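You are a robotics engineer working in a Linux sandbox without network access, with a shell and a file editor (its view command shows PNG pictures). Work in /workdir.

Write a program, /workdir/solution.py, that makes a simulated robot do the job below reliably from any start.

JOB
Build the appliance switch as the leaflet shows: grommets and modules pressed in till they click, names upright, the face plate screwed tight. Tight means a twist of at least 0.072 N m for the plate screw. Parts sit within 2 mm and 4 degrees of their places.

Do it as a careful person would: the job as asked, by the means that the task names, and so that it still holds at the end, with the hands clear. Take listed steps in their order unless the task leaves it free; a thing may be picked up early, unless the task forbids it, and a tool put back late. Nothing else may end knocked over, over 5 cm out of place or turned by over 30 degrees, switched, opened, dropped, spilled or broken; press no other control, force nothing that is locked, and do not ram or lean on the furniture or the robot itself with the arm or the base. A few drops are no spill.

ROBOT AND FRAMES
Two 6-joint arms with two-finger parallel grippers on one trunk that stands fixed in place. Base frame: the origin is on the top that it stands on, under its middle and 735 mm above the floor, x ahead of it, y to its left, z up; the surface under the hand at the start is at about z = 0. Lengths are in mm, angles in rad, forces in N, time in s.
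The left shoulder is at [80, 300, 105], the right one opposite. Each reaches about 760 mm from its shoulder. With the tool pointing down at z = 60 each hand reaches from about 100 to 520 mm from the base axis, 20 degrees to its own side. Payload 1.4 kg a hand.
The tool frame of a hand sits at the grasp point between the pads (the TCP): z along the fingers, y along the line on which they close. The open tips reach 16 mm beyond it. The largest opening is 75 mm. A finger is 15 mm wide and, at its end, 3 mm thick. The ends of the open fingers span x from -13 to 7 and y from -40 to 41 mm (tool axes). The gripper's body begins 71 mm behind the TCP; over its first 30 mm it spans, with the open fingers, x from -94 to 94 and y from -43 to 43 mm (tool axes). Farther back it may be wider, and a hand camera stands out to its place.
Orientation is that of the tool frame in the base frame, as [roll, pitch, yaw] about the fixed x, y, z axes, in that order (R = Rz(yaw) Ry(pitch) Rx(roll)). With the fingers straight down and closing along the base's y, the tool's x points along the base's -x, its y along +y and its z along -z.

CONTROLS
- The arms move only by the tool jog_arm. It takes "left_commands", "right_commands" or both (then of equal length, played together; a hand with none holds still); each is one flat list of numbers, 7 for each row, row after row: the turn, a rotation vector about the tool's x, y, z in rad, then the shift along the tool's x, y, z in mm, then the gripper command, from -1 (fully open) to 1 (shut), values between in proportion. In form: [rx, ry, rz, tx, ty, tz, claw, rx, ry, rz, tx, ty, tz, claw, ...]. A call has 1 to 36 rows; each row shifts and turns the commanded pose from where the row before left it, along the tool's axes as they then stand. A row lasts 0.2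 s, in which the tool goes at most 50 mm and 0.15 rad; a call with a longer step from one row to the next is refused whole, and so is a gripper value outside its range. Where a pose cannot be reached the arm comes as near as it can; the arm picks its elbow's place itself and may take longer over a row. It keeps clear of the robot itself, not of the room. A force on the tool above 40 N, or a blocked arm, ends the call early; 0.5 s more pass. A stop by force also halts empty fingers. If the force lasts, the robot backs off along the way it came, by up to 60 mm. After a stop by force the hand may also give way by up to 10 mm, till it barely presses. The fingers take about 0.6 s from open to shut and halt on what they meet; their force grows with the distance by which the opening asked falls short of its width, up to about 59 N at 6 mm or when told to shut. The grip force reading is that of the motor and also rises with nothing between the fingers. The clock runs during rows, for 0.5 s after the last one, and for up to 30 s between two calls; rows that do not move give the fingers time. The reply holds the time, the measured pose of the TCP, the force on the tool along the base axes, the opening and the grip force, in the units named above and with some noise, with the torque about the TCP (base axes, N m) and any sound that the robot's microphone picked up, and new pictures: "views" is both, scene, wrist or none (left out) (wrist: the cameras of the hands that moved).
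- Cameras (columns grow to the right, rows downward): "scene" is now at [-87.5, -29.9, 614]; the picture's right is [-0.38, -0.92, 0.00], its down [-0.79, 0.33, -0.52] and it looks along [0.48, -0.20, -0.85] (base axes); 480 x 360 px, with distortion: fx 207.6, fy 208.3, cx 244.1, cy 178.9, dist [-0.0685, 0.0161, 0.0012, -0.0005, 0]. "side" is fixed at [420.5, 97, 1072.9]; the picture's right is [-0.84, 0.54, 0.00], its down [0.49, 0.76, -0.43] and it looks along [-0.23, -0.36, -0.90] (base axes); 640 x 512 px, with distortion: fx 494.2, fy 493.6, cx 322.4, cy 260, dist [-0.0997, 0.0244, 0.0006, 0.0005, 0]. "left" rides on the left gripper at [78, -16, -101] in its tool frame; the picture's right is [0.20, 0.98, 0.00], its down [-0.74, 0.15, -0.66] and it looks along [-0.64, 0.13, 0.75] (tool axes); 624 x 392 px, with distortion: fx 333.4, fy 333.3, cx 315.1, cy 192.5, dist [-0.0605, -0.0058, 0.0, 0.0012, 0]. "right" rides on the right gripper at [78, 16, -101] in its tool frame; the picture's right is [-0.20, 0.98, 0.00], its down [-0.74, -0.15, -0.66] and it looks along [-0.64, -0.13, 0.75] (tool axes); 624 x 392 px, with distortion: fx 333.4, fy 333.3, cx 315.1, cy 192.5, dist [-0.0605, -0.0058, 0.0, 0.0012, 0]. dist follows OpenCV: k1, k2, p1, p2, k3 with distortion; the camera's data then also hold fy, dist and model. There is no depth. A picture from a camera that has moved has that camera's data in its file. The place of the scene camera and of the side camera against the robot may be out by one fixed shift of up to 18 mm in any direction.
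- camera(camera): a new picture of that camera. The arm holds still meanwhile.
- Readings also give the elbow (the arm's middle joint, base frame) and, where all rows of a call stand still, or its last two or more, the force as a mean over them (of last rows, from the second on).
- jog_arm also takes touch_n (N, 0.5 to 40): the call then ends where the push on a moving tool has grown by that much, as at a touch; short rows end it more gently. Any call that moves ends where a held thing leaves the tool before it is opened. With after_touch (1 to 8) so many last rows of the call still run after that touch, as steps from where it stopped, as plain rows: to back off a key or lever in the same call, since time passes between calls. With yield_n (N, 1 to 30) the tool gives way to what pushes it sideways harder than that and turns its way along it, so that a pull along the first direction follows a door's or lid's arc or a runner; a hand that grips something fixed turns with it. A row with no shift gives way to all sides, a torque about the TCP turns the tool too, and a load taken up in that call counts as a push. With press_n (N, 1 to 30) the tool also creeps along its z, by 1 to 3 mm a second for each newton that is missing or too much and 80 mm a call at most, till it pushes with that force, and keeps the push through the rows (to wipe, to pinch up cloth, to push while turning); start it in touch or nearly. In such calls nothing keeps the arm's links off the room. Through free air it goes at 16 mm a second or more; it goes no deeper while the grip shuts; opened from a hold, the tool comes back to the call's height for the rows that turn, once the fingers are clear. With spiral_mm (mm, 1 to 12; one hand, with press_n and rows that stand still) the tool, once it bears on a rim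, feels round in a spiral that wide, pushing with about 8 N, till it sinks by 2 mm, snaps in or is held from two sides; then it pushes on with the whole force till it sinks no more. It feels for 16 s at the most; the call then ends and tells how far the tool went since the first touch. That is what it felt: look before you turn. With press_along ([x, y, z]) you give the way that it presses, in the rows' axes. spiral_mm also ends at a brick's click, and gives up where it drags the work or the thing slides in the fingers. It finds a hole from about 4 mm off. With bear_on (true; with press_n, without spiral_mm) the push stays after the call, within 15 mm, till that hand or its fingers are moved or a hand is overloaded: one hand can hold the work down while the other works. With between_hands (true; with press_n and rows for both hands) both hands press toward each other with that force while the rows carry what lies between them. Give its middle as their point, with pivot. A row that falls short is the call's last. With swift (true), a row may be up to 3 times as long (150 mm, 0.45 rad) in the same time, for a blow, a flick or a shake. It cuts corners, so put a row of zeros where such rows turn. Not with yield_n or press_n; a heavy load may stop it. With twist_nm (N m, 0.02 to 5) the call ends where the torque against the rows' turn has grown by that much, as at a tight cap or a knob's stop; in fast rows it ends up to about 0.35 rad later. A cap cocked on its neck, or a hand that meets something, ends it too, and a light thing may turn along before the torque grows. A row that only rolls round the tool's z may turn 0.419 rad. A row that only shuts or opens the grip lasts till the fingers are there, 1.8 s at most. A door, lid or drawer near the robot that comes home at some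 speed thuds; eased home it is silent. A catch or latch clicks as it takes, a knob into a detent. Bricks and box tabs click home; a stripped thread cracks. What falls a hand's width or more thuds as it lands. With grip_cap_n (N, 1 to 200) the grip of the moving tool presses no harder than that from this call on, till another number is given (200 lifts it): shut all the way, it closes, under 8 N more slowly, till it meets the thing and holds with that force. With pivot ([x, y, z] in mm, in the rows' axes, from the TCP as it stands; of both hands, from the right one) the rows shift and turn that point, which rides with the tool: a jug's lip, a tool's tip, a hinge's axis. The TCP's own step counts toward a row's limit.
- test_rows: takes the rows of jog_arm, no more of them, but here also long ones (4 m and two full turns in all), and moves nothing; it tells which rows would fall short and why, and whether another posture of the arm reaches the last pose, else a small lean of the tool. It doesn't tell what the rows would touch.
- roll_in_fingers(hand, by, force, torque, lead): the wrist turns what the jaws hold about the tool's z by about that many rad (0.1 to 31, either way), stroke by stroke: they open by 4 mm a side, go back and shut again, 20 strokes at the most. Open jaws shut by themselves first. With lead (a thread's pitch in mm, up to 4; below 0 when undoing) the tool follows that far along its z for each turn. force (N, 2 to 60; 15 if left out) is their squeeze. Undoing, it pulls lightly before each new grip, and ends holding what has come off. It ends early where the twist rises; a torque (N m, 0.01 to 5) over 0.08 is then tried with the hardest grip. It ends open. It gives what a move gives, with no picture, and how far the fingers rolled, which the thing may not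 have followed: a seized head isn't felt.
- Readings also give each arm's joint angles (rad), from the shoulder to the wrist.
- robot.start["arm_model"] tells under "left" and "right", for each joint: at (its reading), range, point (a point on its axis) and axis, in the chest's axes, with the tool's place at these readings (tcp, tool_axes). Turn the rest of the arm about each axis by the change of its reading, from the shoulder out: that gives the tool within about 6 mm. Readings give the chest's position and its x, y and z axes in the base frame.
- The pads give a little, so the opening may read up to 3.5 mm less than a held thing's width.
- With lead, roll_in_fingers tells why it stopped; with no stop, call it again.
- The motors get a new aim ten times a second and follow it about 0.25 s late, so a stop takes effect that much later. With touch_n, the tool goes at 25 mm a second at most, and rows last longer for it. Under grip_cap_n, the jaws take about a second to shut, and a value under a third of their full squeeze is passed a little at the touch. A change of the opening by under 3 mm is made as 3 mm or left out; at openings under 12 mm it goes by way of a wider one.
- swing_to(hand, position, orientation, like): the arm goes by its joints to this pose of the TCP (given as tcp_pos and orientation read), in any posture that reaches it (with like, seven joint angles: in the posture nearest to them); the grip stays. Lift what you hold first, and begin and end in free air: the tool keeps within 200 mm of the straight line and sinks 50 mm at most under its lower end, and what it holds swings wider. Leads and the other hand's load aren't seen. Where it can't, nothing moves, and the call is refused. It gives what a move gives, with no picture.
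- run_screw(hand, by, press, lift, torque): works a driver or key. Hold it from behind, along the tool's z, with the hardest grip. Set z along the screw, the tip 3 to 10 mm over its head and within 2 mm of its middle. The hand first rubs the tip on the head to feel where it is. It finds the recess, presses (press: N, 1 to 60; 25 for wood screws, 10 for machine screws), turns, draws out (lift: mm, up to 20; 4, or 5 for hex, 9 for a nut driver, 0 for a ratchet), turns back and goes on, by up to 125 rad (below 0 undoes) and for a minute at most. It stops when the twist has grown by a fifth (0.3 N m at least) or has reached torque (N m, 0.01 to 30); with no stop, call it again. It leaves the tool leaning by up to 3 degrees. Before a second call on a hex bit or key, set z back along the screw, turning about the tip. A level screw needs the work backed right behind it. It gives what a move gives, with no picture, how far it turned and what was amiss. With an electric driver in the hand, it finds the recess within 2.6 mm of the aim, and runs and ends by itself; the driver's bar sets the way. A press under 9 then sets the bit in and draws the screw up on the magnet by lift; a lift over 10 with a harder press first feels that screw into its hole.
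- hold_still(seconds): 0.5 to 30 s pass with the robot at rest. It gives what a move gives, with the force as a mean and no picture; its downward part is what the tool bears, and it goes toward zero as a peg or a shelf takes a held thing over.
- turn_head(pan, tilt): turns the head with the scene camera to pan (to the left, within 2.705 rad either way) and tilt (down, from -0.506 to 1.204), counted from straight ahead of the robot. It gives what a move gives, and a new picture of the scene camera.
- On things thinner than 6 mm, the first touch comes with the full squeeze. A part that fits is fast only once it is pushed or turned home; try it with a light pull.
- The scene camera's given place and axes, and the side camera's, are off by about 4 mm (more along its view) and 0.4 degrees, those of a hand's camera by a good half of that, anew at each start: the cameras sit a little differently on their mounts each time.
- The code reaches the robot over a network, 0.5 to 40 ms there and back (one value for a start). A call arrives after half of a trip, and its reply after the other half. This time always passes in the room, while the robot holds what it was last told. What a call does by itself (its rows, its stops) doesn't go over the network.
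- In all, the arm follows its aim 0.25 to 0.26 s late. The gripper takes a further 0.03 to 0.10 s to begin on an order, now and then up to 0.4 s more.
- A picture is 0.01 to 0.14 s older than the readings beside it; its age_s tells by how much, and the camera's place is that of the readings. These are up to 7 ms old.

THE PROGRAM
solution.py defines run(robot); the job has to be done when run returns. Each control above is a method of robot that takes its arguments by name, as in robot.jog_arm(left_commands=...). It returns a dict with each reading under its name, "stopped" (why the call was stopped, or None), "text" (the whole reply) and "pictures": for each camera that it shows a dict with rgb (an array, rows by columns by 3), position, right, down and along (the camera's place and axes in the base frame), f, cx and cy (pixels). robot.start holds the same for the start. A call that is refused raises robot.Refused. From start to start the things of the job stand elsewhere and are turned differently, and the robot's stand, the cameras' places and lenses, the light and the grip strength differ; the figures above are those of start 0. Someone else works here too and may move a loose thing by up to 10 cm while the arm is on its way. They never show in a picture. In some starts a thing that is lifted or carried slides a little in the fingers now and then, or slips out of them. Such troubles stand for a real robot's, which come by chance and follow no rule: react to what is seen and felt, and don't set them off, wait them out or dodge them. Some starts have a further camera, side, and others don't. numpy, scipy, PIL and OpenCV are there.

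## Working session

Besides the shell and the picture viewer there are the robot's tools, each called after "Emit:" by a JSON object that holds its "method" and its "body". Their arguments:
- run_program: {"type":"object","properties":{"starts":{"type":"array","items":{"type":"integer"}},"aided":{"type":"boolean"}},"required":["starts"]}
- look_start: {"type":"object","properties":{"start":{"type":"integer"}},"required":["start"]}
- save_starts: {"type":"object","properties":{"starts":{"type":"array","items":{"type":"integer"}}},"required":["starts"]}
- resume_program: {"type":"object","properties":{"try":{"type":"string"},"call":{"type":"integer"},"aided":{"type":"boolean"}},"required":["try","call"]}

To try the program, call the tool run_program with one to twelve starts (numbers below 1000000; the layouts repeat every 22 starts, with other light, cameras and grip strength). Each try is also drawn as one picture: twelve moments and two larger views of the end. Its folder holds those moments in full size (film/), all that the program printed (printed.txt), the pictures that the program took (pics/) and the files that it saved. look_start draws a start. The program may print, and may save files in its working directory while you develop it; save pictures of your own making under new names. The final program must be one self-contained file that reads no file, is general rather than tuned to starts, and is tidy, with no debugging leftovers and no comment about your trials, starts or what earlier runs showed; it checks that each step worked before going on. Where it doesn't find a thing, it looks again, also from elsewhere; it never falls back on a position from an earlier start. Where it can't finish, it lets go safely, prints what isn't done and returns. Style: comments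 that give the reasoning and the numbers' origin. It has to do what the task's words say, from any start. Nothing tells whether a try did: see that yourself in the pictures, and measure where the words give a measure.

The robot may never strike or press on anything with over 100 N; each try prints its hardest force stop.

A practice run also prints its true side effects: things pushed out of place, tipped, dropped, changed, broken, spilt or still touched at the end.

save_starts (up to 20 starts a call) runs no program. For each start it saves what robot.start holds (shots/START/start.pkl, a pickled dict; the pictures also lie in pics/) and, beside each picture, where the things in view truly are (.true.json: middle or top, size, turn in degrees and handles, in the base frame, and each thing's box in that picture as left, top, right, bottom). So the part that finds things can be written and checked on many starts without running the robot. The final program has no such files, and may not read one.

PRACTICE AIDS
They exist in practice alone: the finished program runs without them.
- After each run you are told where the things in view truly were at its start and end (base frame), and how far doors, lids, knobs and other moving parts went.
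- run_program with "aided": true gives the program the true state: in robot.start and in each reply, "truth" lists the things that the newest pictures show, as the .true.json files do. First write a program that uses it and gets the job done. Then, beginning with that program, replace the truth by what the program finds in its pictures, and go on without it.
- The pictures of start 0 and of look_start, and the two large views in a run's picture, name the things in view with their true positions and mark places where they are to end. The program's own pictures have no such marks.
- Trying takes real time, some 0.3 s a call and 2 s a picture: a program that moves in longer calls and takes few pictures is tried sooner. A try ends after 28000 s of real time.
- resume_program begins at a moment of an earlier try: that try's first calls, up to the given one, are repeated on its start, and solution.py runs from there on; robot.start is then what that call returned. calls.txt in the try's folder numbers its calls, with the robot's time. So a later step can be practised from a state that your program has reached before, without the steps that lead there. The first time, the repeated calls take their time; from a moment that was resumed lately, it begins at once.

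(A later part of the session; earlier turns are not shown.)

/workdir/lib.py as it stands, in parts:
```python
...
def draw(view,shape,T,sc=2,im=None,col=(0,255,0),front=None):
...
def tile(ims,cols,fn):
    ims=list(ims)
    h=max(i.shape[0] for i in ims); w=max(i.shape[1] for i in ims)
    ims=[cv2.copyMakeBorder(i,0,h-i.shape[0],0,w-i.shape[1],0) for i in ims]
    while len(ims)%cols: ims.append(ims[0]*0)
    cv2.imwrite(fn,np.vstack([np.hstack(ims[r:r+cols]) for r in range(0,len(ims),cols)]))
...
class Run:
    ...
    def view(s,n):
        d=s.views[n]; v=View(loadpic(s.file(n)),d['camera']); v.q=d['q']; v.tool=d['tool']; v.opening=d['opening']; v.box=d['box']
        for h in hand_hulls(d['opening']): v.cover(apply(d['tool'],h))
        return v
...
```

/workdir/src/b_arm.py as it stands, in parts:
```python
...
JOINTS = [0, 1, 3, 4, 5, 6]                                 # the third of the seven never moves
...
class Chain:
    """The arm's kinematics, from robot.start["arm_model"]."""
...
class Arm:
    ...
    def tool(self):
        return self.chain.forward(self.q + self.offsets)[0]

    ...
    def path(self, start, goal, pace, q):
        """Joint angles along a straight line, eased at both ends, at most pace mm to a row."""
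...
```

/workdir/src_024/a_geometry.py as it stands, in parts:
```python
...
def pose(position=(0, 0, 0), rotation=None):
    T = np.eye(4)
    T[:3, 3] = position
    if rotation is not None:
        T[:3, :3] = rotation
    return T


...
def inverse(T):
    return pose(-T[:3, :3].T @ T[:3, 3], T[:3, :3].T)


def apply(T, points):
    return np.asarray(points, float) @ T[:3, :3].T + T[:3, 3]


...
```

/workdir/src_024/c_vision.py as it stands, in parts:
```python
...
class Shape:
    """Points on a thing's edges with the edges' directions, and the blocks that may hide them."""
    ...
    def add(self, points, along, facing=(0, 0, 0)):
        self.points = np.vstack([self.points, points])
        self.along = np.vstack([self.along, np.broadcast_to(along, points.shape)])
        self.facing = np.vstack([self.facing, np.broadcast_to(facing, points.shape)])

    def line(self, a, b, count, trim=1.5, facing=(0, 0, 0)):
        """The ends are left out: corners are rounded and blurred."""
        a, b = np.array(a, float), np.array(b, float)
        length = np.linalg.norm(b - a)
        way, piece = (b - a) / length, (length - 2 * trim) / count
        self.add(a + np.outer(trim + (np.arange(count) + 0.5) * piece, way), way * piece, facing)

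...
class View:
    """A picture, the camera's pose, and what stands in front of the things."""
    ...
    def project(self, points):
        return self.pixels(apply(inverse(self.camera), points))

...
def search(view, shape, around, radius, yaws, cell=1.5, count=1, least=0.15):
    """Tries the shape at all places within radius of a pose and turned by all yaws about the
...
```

```bash
cd /workdir && cat > t33.py <<'E'
from t13 import *
r=Run('runs/028_start36')
for i in range(80,132):
    n,k,rep=r.log[i]
    if 'right_tcp_pos' in rep: print(i+1,rep['right_tcp_pos'],rep['right_ft_force'],rep['right_opening'],rep['right_elbow'],np.round(rep['right_joint angles'],2),(rep['stopped'] or '')[-60:-45])
ims=[draw(r.view(n),None,None,1) for n in (29,30,31,35,36,37,38,39,40)]
tile(ims,3,'v/a.png')
E
python3 t33.py | cut -c1-170 | head -32; ls runs/028_start36/film | head -3
```

```text
81 [372.1, -529.5, 80.7] [6.7, -4.4, 5.0] 39.4 [174.1, -391.1, 337.0] [-0.67  0.5   0.    1.36  1.16  1.59  0.42] 
83 [382.8, -537.5, 71.2] [2.2, -1.0, 8.8] 39.6 [169.0, -388.0, 340.1] [-0.68  0.47  0.    1.44  1.03  1.58  0.41] 
85 [387.4, -542.4, 71.3] [2.9, -2.1, 2.2] 39.4 [166.1, -384.1, 343.1] [-0.68  0.45  0.    1.47  0.96  1.58  0.42] mething outside
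86 [376.3, -533.2, 73.5] [-5.1, 4.0, -2.1] 39.4 [167.0, -384.9, 342.1] [-0.67  0.46  0.    1.45  1.05  1.59  0.42] 
87 [364.0, -523.4, 97.4] [-8.0, 6.2, -4.7] 39.4 [167.1, -385.9, 342.1] [-0.68  0.46  0.    1.35  1.22  1.59  0.42] 
88 [362.5, -521.7, 94.1] [1.5, -0.7, 1.3] 39.4 [169.0, -386.9, 339.9] [-0.67  0.47  0.    1.35  1.22  1.59  0.42] 
89 [367.4, -527.6, 80.7] [3.0, -2.4, 6.9] 39.4 [172.9, -390.9, 337.0] [-0.68  0.49  0.    1.37  1.17  1.57  0.4 ] 
91 [380.5, -534.9, 71.1] [-0.2, -0.1, 13.2] 39.4 [169.0, -386.9, 341.0] [-0.68  0.47  0.    1.45  1.03  1.57  0.41] 
93 [392.1, -538.3, 70.3] [0.6, -0.5, 2.0] 39.4 [166.2, -384.2, 342.0] [-0.67  0.45  0.    1.48  0.96  1.57  0.41] mething outside
94 [376.6, -527.7, 71.5] [-0.4, 2.3, 1.8] 39.4 [167.2, -383.9, 342.2] [-0.67  0.46  0.    1.46  1.04  1.57  0.41] 
95 [358.7, -513.2, 90.9] [-6.3, 5.9, -2.2] 39.4 [169.1, -386.1, 341.0] [-0.67  0.46  0.    1.38  1.23  1.57  0.41] 
96 [357.6, -512.0, 85.4] [0.8, -1.3, 2.5] 39.4 [170.9, -388.0, 338.8] [-0.67  0.48  0.    1.38  1.24  1.57  0.41] 
97 [372.9, -527.0, 76.0] [2.5, -1.3, 7.1] 39.4 [174.3, -391.0, 336.9] [-0.67  0.5   0.    1.38  1.14  1.57  0.41] 
99 [379.2, -532.6, 67.6] [-0.2, 2.2, 12.1] 39.4 [170.9, -387.9, 339.9] [-0.67  0.48  0.    1.44  1.04  1.58  0.4 ] 
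101 [384.4, -533.6, 68.3] [-0.5, 0.4, 2.3] 39.4 [165.9, -384.0, 343.2] [-0.67  0.45  0.    1.48  0.98  1.56  0.4 ] mething outside
102 [376.7, -526.8, 70.9] [-6.6, 6.5, 0.0] 39.4 [166.1, -384.0, 342.0] [-0.67  0.45  0.    1.47  1.04  1.57  0.4 ] 
103 [356.0, -510.6, 87.5] [-5.7, 5.0, -1.5] 39.4 [169.0, -386.0, 340.7] [-0.67  0.47  0.    1.39  1.23  1.57  0.4 ] 
104 [355.9, -509.1, 87.4] [-0.7, 2.7, 5.1] 39.4 [170.1, -386.0, 339.9] [-0.66  0.47  0.    1.38  1.24  1.57  0.4 ] 
105 [344.4, -511.1, 55.1] [1.1, -0.5, 2.9] 39.4 [180.9, -398.9, 331.0] [-0.68  0.54  0.    1.42  1.23  1.58  0.4 ] 
107 [346.4, -508.7, 44.8] [-0.3, 0.5, 7.8] 39.4 [180.0, -397.0, 333.0] [-0.68  0.53  0.    1.47  1.17  1.57  0.41] 
109 [347.9, -508.9, 43.4] [3.8, -5.1, 17.3] 39.4 [179.1, -395.9, 333.1] [-0.68  0.53  0.    1.48  1.15  1.57  0.41] 
110 [350.0, -509.3, 41.8] [-2.2, 2.5, 20.2] 39.3 [181.0, -396.0, 331.9] [-0.67  0.54  0.    1.48  1.14  1.57  0.41] 
111 [361.9, -515.9, 27.2] [-0.7, 0.6, 15.9] 39.4 [185.9, -400.2, 329.1] [-0.67  0.56  0.    1.49  1.07  1.57  0.42] 
112 [362.3, -515.1, 28.0] [-3.2, 1.5, 11.3] 39.4 [185.9, -399.0, 329.0] [-0.67  0.56  0.    1.49  1.07  1.57  0.42] 
113 [362.1, -515.8, 27.4] [-0.8, 1.4, 12.6] 39.4 [186.0, -400.0, 329.1] [-0.67  0.56  0.    1.49  1.07  1.57  0.42] 
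114 [362.2, -515.9, 27.3] [-1.2, 1.8, 12.2] 39.4 [186.0, -400.0, 329.1] [-0.67  0.56  0.    1.49  1.06  1.57  0.42] 
116 [362.2, -515.6, 26.8] [-7.3, 6.2, 11.8] 39.4 [185.9, -398.9, 329.0] [-0.67  0.56  0.    1.49  1.06  1.57  0.42] 
117 [362.0, -516.0, 27.0] [-3.3, 3.9, 11.8] 39.6 [185.2, -400.0, 329.0] [-0.67  0.56  0.    1.49  1.06  1.57  0.42] 
118 [362.1, -516.3, 26.8] [-1.6, 1.8, 13.3] 39.4 [185.2, -400.0, 329.0] [-0.67  0.56  0.    1.49  1.06  1.57  0.42] 
119 [361.8, -516.9, 26.4] [-5.6, 3.8, 13.2] 39.4 [185.2, -400.0, 329.0] [-0.67  0.56  0.    1.49  1.06  1.56  0.42] 
120 [362.0, -516.8, 26.2] [-4.1, 3.4, 14.3] 39.4 [185.2, -400.0, 329.0] [-0.67  0.56  0.    1.49  1.06  1.56  0.42] 
122 [362.8, -516.1, 26.2] [-6.7, 4.8, 13.8] 39.4 [185.9, -400.0, 328.0] [-0.67  0.56  0.    1.49  1.06  1.57  0.42] 
00_0s.png
01_42s.png
02_69s.png
```

View /workdir/v/a.png

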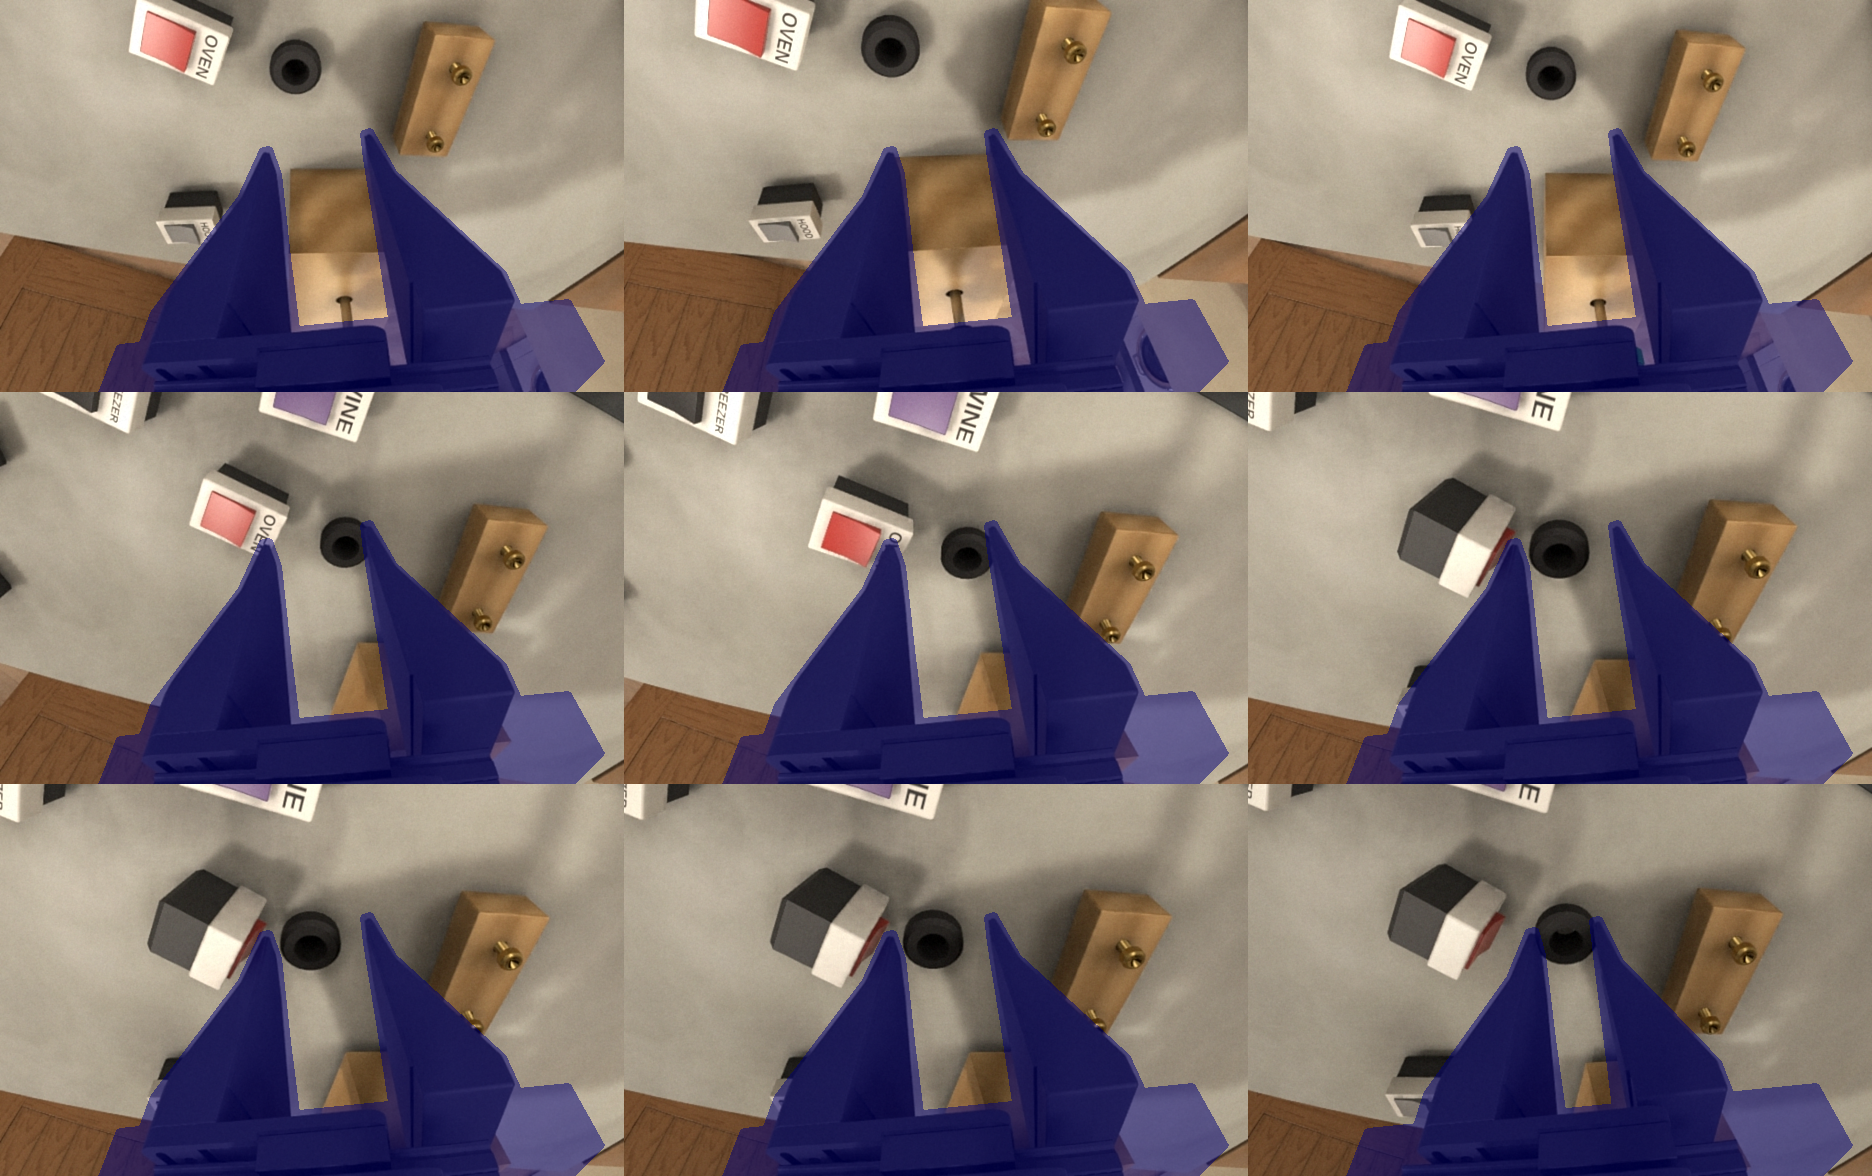

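```bash
cd /workdir && cat > t33.py <<'E'
from t13 import *
r=Run('runs/028_start36')
c=Chain(r.start,'right')
print(c.rest); print(apply(inverse(c.tool),c.points).round(1)); print((c.axes@c.tool[:3,:3]).round(2)); print(c.limits)
for s in (33,36,46):
    r=Run(f'runs/028_start{s}'); done=0
    for i,(n,k,rep) in enumerate(r.log):
        if 'blocked' in (rep.get('stopped') or ''): print(s,i+1,rep['right_tcp_pos'],rep['right_orientation'],np.round(rep['right_joint angles'],2),rep['stopped'][-80:-45])
        t=rep.get('truth') or []; t=t['things'] if isinstance(t,dict) else t
        for x in t:
            if 'driver' in x['name'] and done<2: print({k:v for k,v in x.items() if k not in('box',)}); done+=1
E
python3 t33.py | cut -c1-330; ls runs/028_start36/ runs/028_start36/film
```

```text
[-1.08  0.38  1.4   1.36  1.58 -1.08]
[[ 129.   327.5   52.4]
 [ 119.9  309.6   11.5]
 [  75.9  221.8 -233.6]
 [ -43.3   -0.4 -240.3]
 [ -62.7  -34.8 -166.3]
 [ -44.     0.  -131. ]]
[[ 0.01 -0.01 -1.  ]
 [-0.88  0.47 -0.01]
 [-0.88  0.47 -0.01]
 [-0.88  0.47 -0.01]
 [ 0.47  0.88  0.  ]
 [ 0.    0.    1.  ]]
[[-2.58  3.02]
 [-1.54  2.06]
 [ 0.03  3.05]
 [-1.54  1.54]
 [ 0.03  3.11]
 [-2.06  2.06]]
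33 52 [426.5, -558.0, 63.0] [-3.138, 0.23, 2.656] [-0.61  0.67  0.    1.16  1.08  1.55 -0.12] ocked (forearm on something outside
{'name': 'electric cross screwdriver shaft', 'centre': [517.0, -623.0, 55.0], 'moves': 'turns', 'axis': [0.03, -0.01, 1.0], 'pivot': [516.0, -622.0, 6.0], 'now': -2141.9, 'shut_open': [0.0, 360.0]}
{'name': 'electric cross screwdriver shaft', 'centre': [517.0, -623.0, 55.0], 'moves': 'turns', 'axis': [0.03, -0.01, 1.0], 'pivot': [516.0, -622.0, 6.0], 'now': -2141.9, 'shut_open': [0.0, 360.0]}
36 85 [387.4, -542.4, 71.3] [3.051, 0.238, 2.035] [-0.68  0.45  0.    1.47  0.96  1.58  0.42] ocked (forearm on something outside
36 93 [392.1, -538.3, 70.3] [3.034, 0.236, 2.054] [-0.67  0.45  0.    1.48  0.96  1.57  0.41] ocked (forearm on something outside
36 101 [384.4, -533.6, 68.3] [3.046, 0.203, 2.059] [-0.67  0.45  0.    1.48  0.98  1.56  0.4 ] ocked (forearm on something outside
46 92 [401.0, -568.8, 66.0] [-3.087, 0.307, 2.645] [-0.65  0.52  0.    1.4   0.92  1.58 -0.15] ocked (forearm on something outside
{'name': 'electric cross screwdriver shaft', 'centre': [502.0, -596.0, 55.0], 'moves': 'turns', 'axis': [0.03, -0.01, 1.0], 'pivot': [500.0, -595.0, 6.0], 'now': -2222.6, 'shut_open': [0.0, 360.0]}
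{'name': 'electric cross screwdriver shaft', 'centre': [503.0, -596.0, 55.0], 'moves': 'turns', 'axis': [0.04, -0.01, 1.0], 'pivot': [501.0, -595.0, 6.0], 'now': -2222.6, 'shut_open': [0.0, 360.0]}
runs/028_start36/:
calls.txt
film
film.png
log.pkl
notes.txt
pics
printed.txt
solution.py
states.pkl

runs/028_start36/film:
00_0s.png
01_42s.png
02_69s.png
03_110s.png
04_140s.png
05_195s.png
06_246s.png
07_340s.png
08_422s.png
09_580s.png
10_677s.png
11_783s.png
```

```bash
cd /workdir && cat > t34.py <<'E'
from t13 import *
st=pickle.load(open('shots/0/start.pkl','rb')) if os.path.exists('shots/0/start.pkl') else None
ims=[]
for cam in ('side','scene'):
    p=st['pictures'][cam]; C=pose(p['position'],np.c_[p['right'],p['down'],p['along']]); v=View(p,C); sc=4
    im=draw(v,None,None,sc)
    for side in ('right','left'):
        c=Chain(st,side); q=np.array(st[side+'_joint angles'])[JOINTS]; T=c.tool
        ax=c.axes[4]; o=apply(T,(-44,0,-168)); up=-T[:3,2]; w=np.cross(ax,up)
        sg=np.sign((c.points[4]-o)@ax)
        sh=Shape()
        for d in (0,40,70,100):
            a=np.arange(24)*np.pi/12; P=o+sg*ax*d+30*(np.outer(np.cos(a),up)+np.outer(np.sin(a),w)); sh.add(P,8*(np.outer(-np.sin(a),up)+np.outer(np.cos(a),w)))
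        im=draw(v,sh,np.eye(4),sc,im)
        cpx=v.project(o)*sc; ims.append(cv2.getRectSubPix(im,(600,600),(round(cpx[0]),round(cpx[1]))))
tile(ims,4,'v/a.png')
E
python3 t34.py
```

```text
(no output)
```

View /workdir/v/a.png

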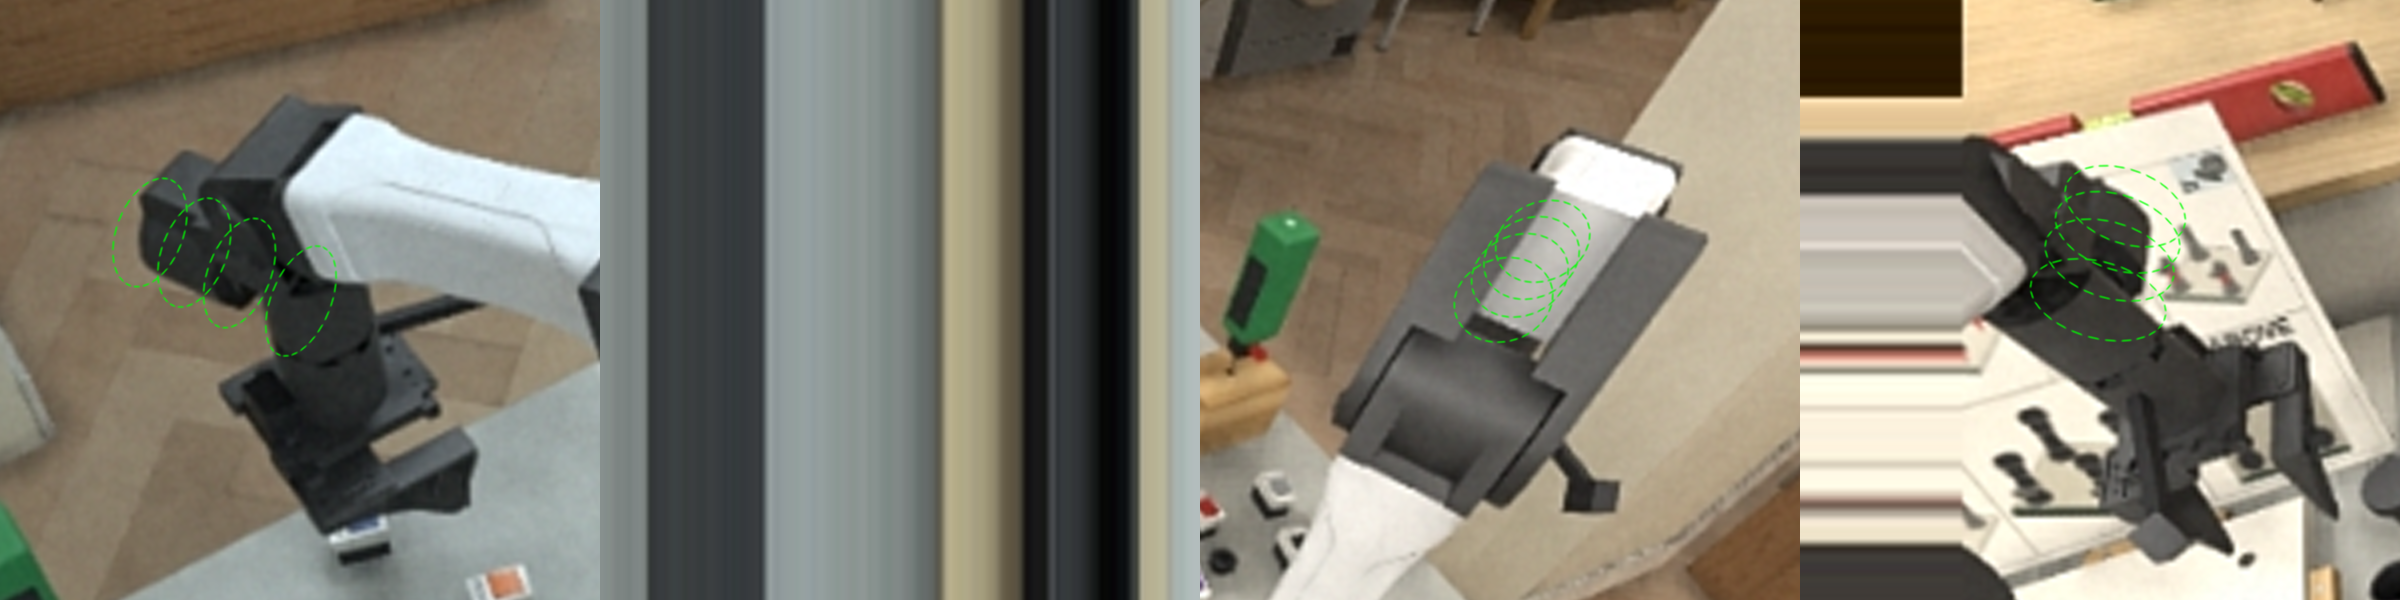

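View /workdir/runs/028_start36/film/05_195s.png

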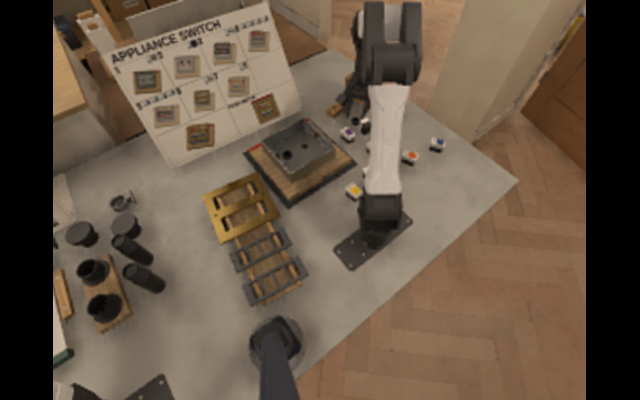

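```bash
cd /workdir && cat > t35.py <<'E'
import re,glob,collections,numpy as np
D=collections.defaultdict(list); H=collections.defaultdict(list)
for d in sorted(glob.glob('runs/028_start*')):
    t=''
    for l in open(d+'/notes.txt'):
        m=re.search(r'== (.*) call',l)
        if m: t=m[1]; t=t if 'module' not in t else t
        m=re.search(r'see_box \[([\d., ]+)\]',l)
        if m: D[t].append((max(eval(m[1])[:2]),d[-2:]))
        m=re.search(r'see_held (\S+) n(\d+)',l)
        if m: H[t].append((float(m[1]),d[-2:]))
for t in D:
    a=sorted(D[t]); print(f'{t:22}',len(a),'med',a[len(a)//2][0],'low',' '.join(f'{x:.2f}@{s}' for x,s in a[:7]))
for t in H:
    a=sorted(H[t]); print(f'held {t:17}',len(a),'med',a[len(a)//2][0],'low',' '.join(f'{x:.2f}@{s}' for x,s in a[:7]))
E
python3 t35.py; grep -n "" runs/028_start33/notes.txt | sed -n '19,200p' | grep -E "==|!!|find_box|sits" | cut -c1-150
```

```text
left grommet           55 med 0.91 low 0.79@33 0.84@42 0.85@33 0.85@38 0.85@42 0.86@33 0.87@33
right grommet          67 med 0.9 low 0.56@36 0.57@36 0.57@36 0.58@36 0.60@36 0.63@36 0.63@36
top yoke               54 med 0.95 low 0.74@36 0.85@47 0.88@36 0.88@36 0.88@42 0.89@33 0.89@33
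bottom yoke            105 med 0.69 low 0.61@36 0.61@36 0.62@36 0.62@36 0.63@36 0.63@36 0.63@36
tap module             45 med 0.92 low 0.79@42 0.82@34 0.82@43 0.82@43 0.83@43 0.84@42 0.84@43
hood module            39 med 0.9 low 0.77@42 0.77@42 0.80@42 0.81@42 0.82@42 0.82@43 0.87@34
hob module             37 med 0.86 low 0.60@42 0.77@42 0.81@42 0.81@42 0.82@46 0.83@34 0.83@34
oven module            39 med 0.85 low 0.75@42 0.75@42 0.76@42 0.77@42 0.79@42 0.80@40 0.80@46
wine module            31 med 0.84 low 0.73@46 0.74@42 0.77@42 0.78@42 0.79@47 0.81@41 0.82@42
dishes module          34 med 0.83 low 0.73@42 0.74@47 0.75@46 0.76@41 0.76@42 0.76@42 0.77@42
freezer module         43 med 0.79 low 0.68@42 0.68@42 0.72@42 0.73@42 0.73@42 0.75@34 0.75@42
fridge module          56 med 0.79 low 0.70@42 0.70@42 0.72@42 0.72@42 0.73@42 0.75@34 0.75@34
face plate             131 med 0.79 low 0.68@38 0.68@41 0.69@40 0.70@38 0.71@34 0.71@38 0.71@38
left screw             16 med 0.75 low 0.56@42 0.60@38 0.64@46 0.71@41 0.72@40 0.73@41 0.73@41
right screw            17 med 0.77 low 0.70@41 0.72@41 0.74@41 0.74@41 0.75@41 0.76@41 0.77@41
tighten left screw     2 med 0.8 low 0.77@41 0.80@40
tighten right screw    1 med 0.78 low 0.78@41
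held left grommet      62 med 0.88 low 0.76@33 0.76@42 0.77@33 0.78@33 0.80@33 0.80@33 0.80@47
held right grommet     77 med 0.88 low 0.76@36 0.76@42 0.78@36 0.79@34 0.80@34 0.81@34 0.82@36
held top yoke          54 med 0.96 low 0.86@33 0.86@42 0.88@42 0.91@33 0.91@33 0.91@33 0.92@33
held bottom yoke       108 med 0.97 low 0.88@42 0.89@33 0.90@33 0.91@33 0.91@42 0.92@36 0.93@33
held tap module        54 med 0.86 low 0.46@42 0.54@33 0.57@42 0.57@46 0.60@38 0.62@42 0.75@33
held hood module       48 med 0.86 low 0.52@42 0.58@47 0.61@42 0.64@43 0.65@33 0.67@33 0.76@42
held hob module        45 med 0.87 low 0.75@42 0.77@43 0.79@34 0.80@41 0.80@41 0.80@46 0.80@46
held oven module       47 med 0.83 low 0.50@34 0.63@42 0.66@42 0.76@47 0.77@41 0.78@41 0.78@41
held wine module       39 med 0.84 low 0.58@41 0.59@34 0.76@34 0.77@40 0.78@34 0.80@38 0.80@42
held dishes module     42 med 0.85 low 0.56@42 0.59@42 0.63@42 0.68@47 0.70@42 0.76@42 0.76@42
held freezer module    44 med 0.81 low 0.56@34 0.57@42 0.58@38 0.60@34 0.67@41 0.67@42 0.67@47
held fridge module     40 med 0.86 low 0.51@47 0.63@42 0.64@42 0.68@41 0.75@34 0.77@41 0.77@47
held face plate        93 med 0.96 low 0.52@38 0.87@38 0.89@38 0.89@38 0.90@38 0.90@41 0.91@38
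held left screw        23 med 0.88 low 0.00@41 0.45@34 0.56@46 0.57@38 0.68@42 0.71@43 0.75@40
held right screw       19 med 0.92 low 0.00@40 0.00@41 0.36@41 0.62@41 0.82@41 0.83@41 0.85@40
20:[44 v19 98s]   !! confirm the grommet is not where it was seen
25:[52 v21 109s]   !! send stopped in row 9 (right hand): the arm was blocked (forearm on something outside); the commanded pose is now the measured o
27:[57 v22 116s]   !! confirm the grommet is not where it was seen
52:[92 v33 164s]   !! enter it stands on the rim
65:[111 v37 188s]   sits True
66:[111 v37 188s] == right grommet call 111
89:[141 v47 227s]   !! enter it stands on the rim
102:[163 v51 257s]   sits True
103:[163 v51 257s] == top yoke call 163
128:[195 v61 296s]   sits True 0.94/0.8 [-0.2  0.2 -0.2  5.3  5.1 -0.5]
129:[195 v61 296s] == bottom yoke call 195
151:[224 v70 335s]   sits True 0.89/0.8 [ 0.6 -0.2  0.1  4.9 -3.  -1.1]
152:[224 v70 335s] == tap module call 224
174:[252 v78 374s]   sits True
175:[252 v78 374s] == hood module call 252
```

```bash
cd /workdir && awk '/== face plate/,/== left screw/' runs/028_start38/notes.txt | cut -c1-150 | head -48
```

```text
[434 v128 643s] == face plate call 434
[434 v128 643s]   plan_grasp [380. -90.  20.] yaw 88 z [ 0. -0. -1.] aside 0 open 38 room 18.2
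[437 v129 653s]   confirm face plate 0.87/0.6 [ 0.8  0.7  0.2  8.6 -1.6  0.4] 
[437 v129 653s]   plan_grasp [381. -89.  20.] yaw 88 z [ 0. -0. -1.] aside 0 open 38 room 18.5
[439 v130 654s]   confirm face plate 0.90/0.6 [-0.6  0.8  0.2  9.8 -1.3  3.1] 
[442 v131 657s]   confirm face plate 0.92/0.6 [-0.4  0.6  0.3  9.9 -1.4  1.8] 
[443 v131 658s]   shut_on 23.80 59.60 held [-1.3 -0.  12.9] off 0.05
[445 v132 659s]   see_held 0.95 n1 [  0.1   0.1  -0.  -10.5   6.9   2.2] 23.80
[445 v132 659s]   pick done
[447 v133 664s]   see_held 0.93 n1 [-0.1 -0.  -0.   0.9 -1.8  0.1] 23.80
[447 v133 664s]   see_box [0.78, 0.78] [ 0.4 -0.9  0.3 -3.5  0.8 -3.2]
[450 v134 670s]   see_held 0.96 n1 [ 0.1 -0.  -0.  -0.8  2.8 -1.1] 23.80
[450 v134 670s]   see_box [0.78, 0.77] [ 0.6 -0.6  0.5  1.4 -0.3 -3.7]
[450 v134 670s]   line_up [  0.3   0.4   5.4   3.7 -26.   -1.8] shift [0. 0.]
[454 v134 674s]   insert done
[455 v135 674s]   see_box [0.76, 0.75] [-0.   0.4  0.2  7.7  4.3 -3.3]
[457 v136 677s]   see_box [0.78, 0.77] [ 0.3  0.4  0.3  8.4 -2.4 -5.2]
[459 v137 681s]   see_box [0.71, 0.71] [-0.3 -0.6  0.7 -1.1  9.2 -5.4]
[459 v137 681s]   sits False 0.93/0.6 [ -0.5   0.3   0.7 -67.8  -7.4  -5.3]
[459 v137 681s]   plan_grasp [ 353. -293.   65.] yaw 90 z [ 0. -0. -1.] aside 0 open 38 room 67.4
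[461 v138 688s]   confirm face plate 0.93/0.6 [-0.   1.   0.3 -1.6  0.3  5.9] 
[461 v138 688s]   plan_grasp [ 353. -292.   66.] yaw 90 z [ 0. -0. -1.] aside 0 open 38 room 67.7
[463 v139 694s]   confirm face plate 0.87/0.6 [  0.4   0.3  -0.8   2.3 -19.8  -1.3] 
[470 v140 700s]   confirm face plate 0.93/0.6 [-0.1 -0.4 -0.2 -1.5 18.3 -2.7] 
[476 v141 705s]   confirm face plate 0.90/0.6 [ 0.1 -0.3 -0.6  3.9 -1.2 -1.7] 
[482 v142 710s]   confirm face plate 0.90/0.5 [-0.1 -0.2 -0.7  1.1  3.9 -2.2] 
[483 v142 711s]   shut_on 23.50 58.80 held [-2.2 -0.  18.4] off 0.39
[485 v143 712s]   see_held 0.95 n1 [ -0.    0.3  -1.5 -36.8  17.7   1.2] 23.50
[485 v143 712s]   pick done
[487 v144 714s]   see_held 0.91 n1 [-0.1  0.1 -0.  16.3  7.2 -0.3] 23.50
[487 v144 714s]   see_box [0.65, 0.68] [-0.1 -0.8 -0.4 -0.3  5.4 -3. ]
[487 v144 714s]   see_entry [  0.2   1.1   1.4 -34.3  34.1   3.2]
[490 v145 720s]   see_held 0.95 n1 [ 0.   0.  -0.1 -0.6  1.8  0.7] 23.50
[490 v145 720s]   see_box [0.72, 0.73] [-0.2  0.5 -0.3 15.8  4.  -7.4]
[490 v145 720s]   see_entry [  0.1  -0.7   0.8 -21.8   6.6   8. ]
[498 v146 740s]   see_held 0.89 n1 [-0.  -0.1  0.1 -0.5 -2.   0.8] 23.50
[498 v146 740s]   see_box [0.74, 0.75] [ 0.1  1.   0.1 14.9  0.7 -5.6]
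[498 v146 740s]   see_entry [-0.3 -1.2  0.2 -5.9 14.3 -1.5]
[502 v147 748s]   see_held 0.87 n1 [-0.  -0.   0.  -0.4 -1.4 -0.1] 23.50
[502 v147 748s]   see_box [0.73, 0.73] [ 0.2  1.7 -0.3 12.2  0.9 -3.6]
[502 v147 748s]   see_entry [-0.3 -1.3  0.5  1.9 15.9 -1.1]
[509 v147 768s]   line_up [-0.3 -0.1  0.3  2.7 14.9 -0.7] shift [0. 0.]
[513 v147 773s]   insert done
[514 v148 773s]   see_box [0.72, 0.74] [-1.8  1.2  0.1  9.4  9.8 -1.2]
[516 v149 776s]   see_box [0.83, 0.81] [ 0.2  0.1  0.2  7.5 -2.6 -6.3]
[518 v150 780s]   see_box [0.75, 0.77] [-0.1 -1.2  1.2  4.3  6.9 -7. ]
[518 v150 780s]   sits False 0.99/0.6 [-0.6 -0.6  2.4  3.3 87.2 -3.1]
[518 v150 780s]   plan_grasp [ 352. -294.   68.] yaw 90 z [-0.08 -0.   -1.  ] aside 0 open 38 room 69.7
```

```bash
cd /workdir && cat > t36.py <<'E'
from t13 import *
import matplotlib; matplotlib.use('Agg')
E
python3 -c "import matplotlib" 2>&1; cat > t36.py <<'E'
from t13 import *
rows=[]
for s in (41,43,46,38,36,40):
    r=Run(f'runs/028_start{s}'); S=np.array([m[5] for m in r.moves]); im=np.full((260,1500,3),255,np.uint8)
    for y in range(-30,31,10): cv2.line(im,(0,130-4*y),(1500,130-4*y),(220,220,220))
    for j,c in enumerate([(0,0,0),(0,0,255),(0,160,0),(255,0,0),(0,200,200),(200,0,200)]):
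        cv2.polylines(im,[np.c_[np.arange(len(S))*2,130-S[:,j]*4000].astype(np.int32)],False,c)
    rows.append(im)
    # residual of long moves
    R=np.array([(m[3]-m[4]-m[5]) for m in r.moves if m[6]>8 and m[6]!=11 and m[6]<36])
    print(s,'median sag',np.median(S,0)*1e3,'lag 99%',np.percentile(abs(R),98,axis=0)*1e3,'max',abs(R).max(0)*1e3)
tile(rows,1,'v/a.png')
E
python3 t36.py
```

```text
Traceback (most recent call last):
  File "<string>", line 1, in <module>
    import matplotlib
ModuleNotFoundError: No module named 'matplotlib'
41 median sag [ 2.55 -3.67  0.98 -2.22  0.29 -2.35] lag 99% [ 8.96 19.69 19.57 15.25 20.66 18.  ] max [ 9.79 21.95 27.19 20.34 26.22 19.8 ]
43 median sag [ 1.12  3.8  -8.9  -0.56 -1.3  -1.16] lag 99% [14.45 34.37 35.65 25.24 17.12 15.26] max [15.99 36.99 37.14 29.1  18.03 19.98]
46 median sag [-1.6  -5.86 -0.03  1.71 -1.81 -4.71] lag 99% [ 9.99 26.21 24.23 36.24 11.64 12.3 ] max [10.92 28.3  27.9  36.38 12.48 13.18]
38 median sag [ 1.58 -4.15 -3.61  2.2   0.82 -0.  ] lag 99% [10.19 22.16 17.66 17.11 13.11 12.53] max [11.66 24.93 18.83 19.31 31.41 12.71]
36 median sag [ 0.54 -1.13 -1.26 -1.26  0.77  0.01] lag 99% [ 9.14 22.26 33.77 29.12 19.02 13.37] max [11.59 25.19 41.24 29.72 28.26 14.78]
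40 median sag [ -0.56   4.57 -10.39   0.62  -0.99  -9.84] lag 99% [11.52 28.44 48.3  31.83 15.28 21.72] max [20.01 31.99 50.54 33.18 19.83 24.01]
```

View /workdir/v/a.png

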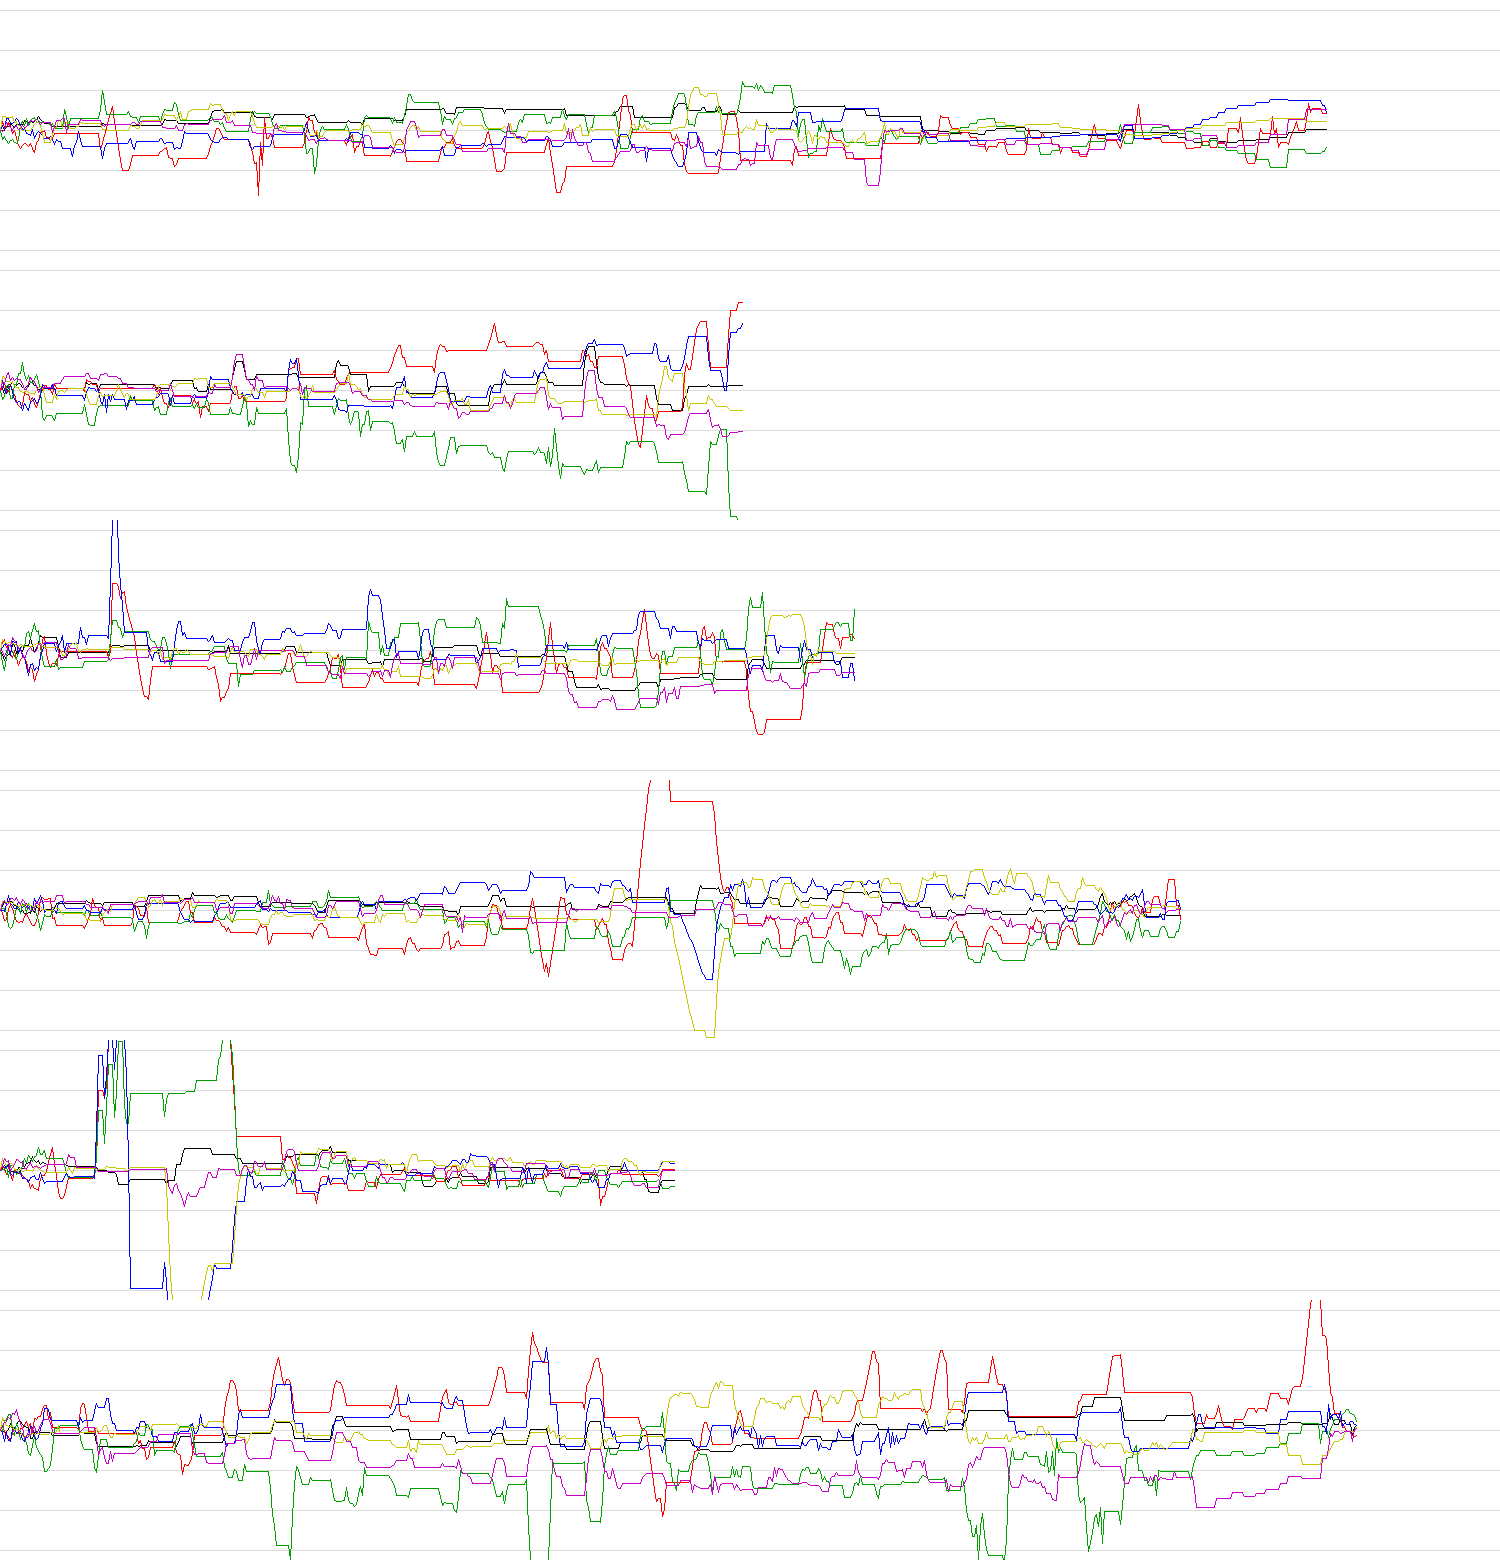

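```bash
cd /workdir && awk '/== left screw/,/== zz/' runs/028_start40/notes.txt | cut -c1-140 | head -64; grep -E "face plate|sits" runs/028_start40/notes.txt | grep -E "sits F|==" | cut -c1-120
```

```text
[815 v179 1090s] == left screw call 815
[815 v179 1090s]   plan_grasp [ 483. -453.    9.] yaw -5 z [ 0.   -0.2  -0.98] aside 0 open 23 room 3.2
[817 v180 1098s]   confirm screw block 1.00/1.0 [ 1.4 -1.9  2.1 -0.7 -6.6 -3.5] 
[819 v181 1099s]   confirm screw block 1.00/0.9 [ 0.2  1.3 -0.1 -0.1 -6.   1.6] 
[822 v182 1105s]   confirm screw block 1.00/0.9 [ 0.1 -0.6  0.1 -9.6 -7.3 -4.1] 
[830 v183 1124s]   confirm screw block 1.00/0.9 [-0.1 -0.   0.  -8.6 -7.8 -0.2] 
[838 v184 1135s]   confirm screw block 1.00/0.8 [ 0.3  0.1  0.  -7.8 -8.1  3. ] 
[839 v184 1136s]   shut_on 7.80 53.90 held [ 2.5 -0.  27.4] off -0.14
[842 v185 1139s]   see_held 1.00 n5 [ -1.3  -0.5  -0.7 -29.7  51.8   2.6] 7.80
[842 v185 1139s]   pick_screw done
[844 v186 1144s]   see_held 0.75 n1 [-0.1 -0.   0.1  0.8  1.2  0.2] 7.80
[844 v186 1144s]   see_box [0.77, 0.75, 0.73] [ 0.5  1.8  0.2  9.7 -1.8  3.5]
[853 v187 1166s]   see_held 0.88 n1 [-0.  -0.1  0.  -2.5 -0.3  0.2] 7.80
[853 v187 1166s]   see_box [0.72, 0.75, 0.65] [ 0.9  0.1  0.2 11.1  1.1 -2.5]
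[861 v188 1186s]   see_held 0.81 n1 [ 0.  -0.  -0.1 -0.2 -0.5  0.1] 7.80
[861 v188 1186s]   see_box [0.75, 0.76, 0.67] [ 0.6  1.1  0.2 10.5  2.   0.4]
[869 v189 1206s]   see_held 0.88 n1 [ 0.  -0.1  0.  -2.  -0.   0.1] 7.80
[869 v189 1206s]   see_box [0.74, 0.75, 0.65] [ 0.7  0.6  0.3  9.1  2.8 -3.9]
[875 v189 1223s]   line_up [  1.1   0.1   8.5  -4.3 -32.   -2.6] shift [0. 0.]
[877 v190 1224s]   see_held 1.00 n1 [-0.2  0.1  0.2  0.9  1.7  0.1] 7.80
[877 v190 1224s]   see_box [0.69, 0.72, 0.57] [ 0.5  1.1  0.1  8.6  3.4 -6.4]
[877 v190 1224s]   see_entry [  0.4  -0.9  -4.8 -14.4  12.8  -1.3]
[880 v190 1228s]   press [ 0.4 -1.  -4.3 -8.3  8.  -4.6]  F 5.20
[883 v190 1231s]   insert done
[883 v190 1231s]   sits True
[883 v190 1231s] == right screw call 883
[883 v190 1231s]   plan_grasp [ 481. -493.   11.] yaw -35 z [ 0.   -0.2  -0.98] aside 0 open 23 room 3.2
[885 v191 1236s]   confirm screw block 1.00/0.9 [ -0.1  -0.    0.4  -2.1  -4.7 -27.7] 
[887 v192 1237s]   confirm screw block 0.91/0.9 [  1.    0.2  -0.9 -18.1  -3.7 -10.8] 
[893 v193 1251s]   confirm screw block 0.94/0.9 [  0.3   0.5  -0.  -20.2  -5.1   0.2] 
[898 v194 1262s]   confirm screw block 0.98/0.9 [-0.3  0.7  0.8 -2.5 -3.7 10.4] 
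[907 v195 1278s]   confirm screw block 0.98/0.9 [ 0.1 -0.1 -0.4 -2.8 -3.9 -0. ] 
[908 v195 1279s]   shut_on 7.80 54.20 held [ 1.7 -0.  29.5] off 1.33
[911 v196 1282s]   see_held 1.00 n5 [ -0.4  -1.1   0.3 -41.1  16.2   2.4] 7.80
[911 v196 1282s]   pick_screw done
[913 v197 1286s]   see_held 0.92 n1 [-0.   0.1 -0.1  2.2 -0.6  0. ] 7.80
[913 v197 1286s]   see_box [0.91, 0.91, 0.94] [-0.3  1.   0.5  1.5  1.7  2.4]
[922 v198 1308s]   see_held 1.00 n1 [-0.   0.1 -0.   2.  -0.5  0. ] 7.80
[922 v198 1308s]   see_box [0.9, 0.9, 0.92] [-0.2  0.1  0.2 -1.1  2.8 -0.1]
[929 v199 1325s]   see_held 0.92 n1 [-0.1  0.1  0.1  2.8  0.8  0.1] 7.80
[929 v199 1325s]   see_box [0.9, 0.91, 0.94] [-0.1 -0.8  0.4 -1.6  2.8 -3.4]
[937 v200 1345s]   see_held 0.85 n8 [  1.2   0.2   0.1  15.8 -56.3  -0.3] 7.80
[937 v200 1345s]   see_box [0.89, 0.89, 0.91] [-0.  -0.8  0.4 -1.6  2.4 -3.3]
[943 v200 1364s]   line_up [ 0.4 -0.4  3.5  0.6 -0.4 -6.7] shift [0. 0.]
[945 v201 1365s]   see_held 0.00 n8 [ -2.8  -0.4  -2.2  -1.3 182.6   0.2] 7.80
[945 v201 1365s]   see_box [0.82, 0.82, 0.88] [-0.8 -0.2  0.4 -0.4  5.9 -6.3]
[945 v201 1365s]   see_entry [   0.    -3.3   -7.  -175.2   59.8    0.2]
[948 v201 1371s]   press [ 0.8 -1.7 -5.  -9.2 -4.3 -4. ]  F 3.70
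[951 v201 1374s]   insert done
[951 v201 1374s]   sits True
[951 v201 1374s] == tighten left screw call 951
[953 v202 1376s]   see_box [0.8, 0.8, 0.85] [0.3 1.6 0.8 2.6 0.8 7.7]
[971 v202 1417s]   send stroke 7.80 53.50 lag 12 [ 375.  -232.8   85.1]
[978 v202 1443s]   send stroke 7.80 54.10 lag 16 [ 375.2 -233.8   84.6]
[985 v202 1471s]   send stroke 7.80 54.10 lag 7 [ 375.2 -233.3   84.8]
[991 v202 1496s]   send stroke 7.80 53.60 lag 9 [ 375.2 -233.5   84.6]
[999 v202 1522s]   send stroke 7.80 53.80 lag 14 [ 375.  -233.6   82.7]
[1004 v202 1546s]   send stroke 7.80 54.40 lag 7 [ 384.6 -232.1   84.6]
[1012 v202 1572s]   send stroke 7.80 54.20 lag -0 [ 383.7 -230.5   83.8]
[1022 v202 1591s]   !! tighten the fingers shut to 0.0 mm, which is no screw's head
[1035 v206 1634s]   !! find_box_again the box is not to be found
[1046 v210 1685s]   !! find_box_again the box is not to be found
[1057 v214 1736s]   !! find_box_again the box is not to be found
[593 v119 728s] == face plate call 593
[632 v130 792s]   sits False 0.98/0.7 [ 0.5  0.3 -2.3 84.4 -1.4  0.9]
[662 v139 840s]   sits False 0.93/0.7 [ 0.4  0.4  0.4 -1.  -2.8  2.9]
[707 v150 920s]   sits False 0.97/0.7 [ 0.7  0.9 -3.6 -2.5 -3.9  0.7]
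[744 v161 978s]   sits False 0.98/0.7 [ 0.2  0.3 -2.2 83.2  1.4  0.3]
[789 v172 1056s]   sits False 0.97/0.7 [ 0.5  0.1 -2.4 82.4  0.5  2.3]
```

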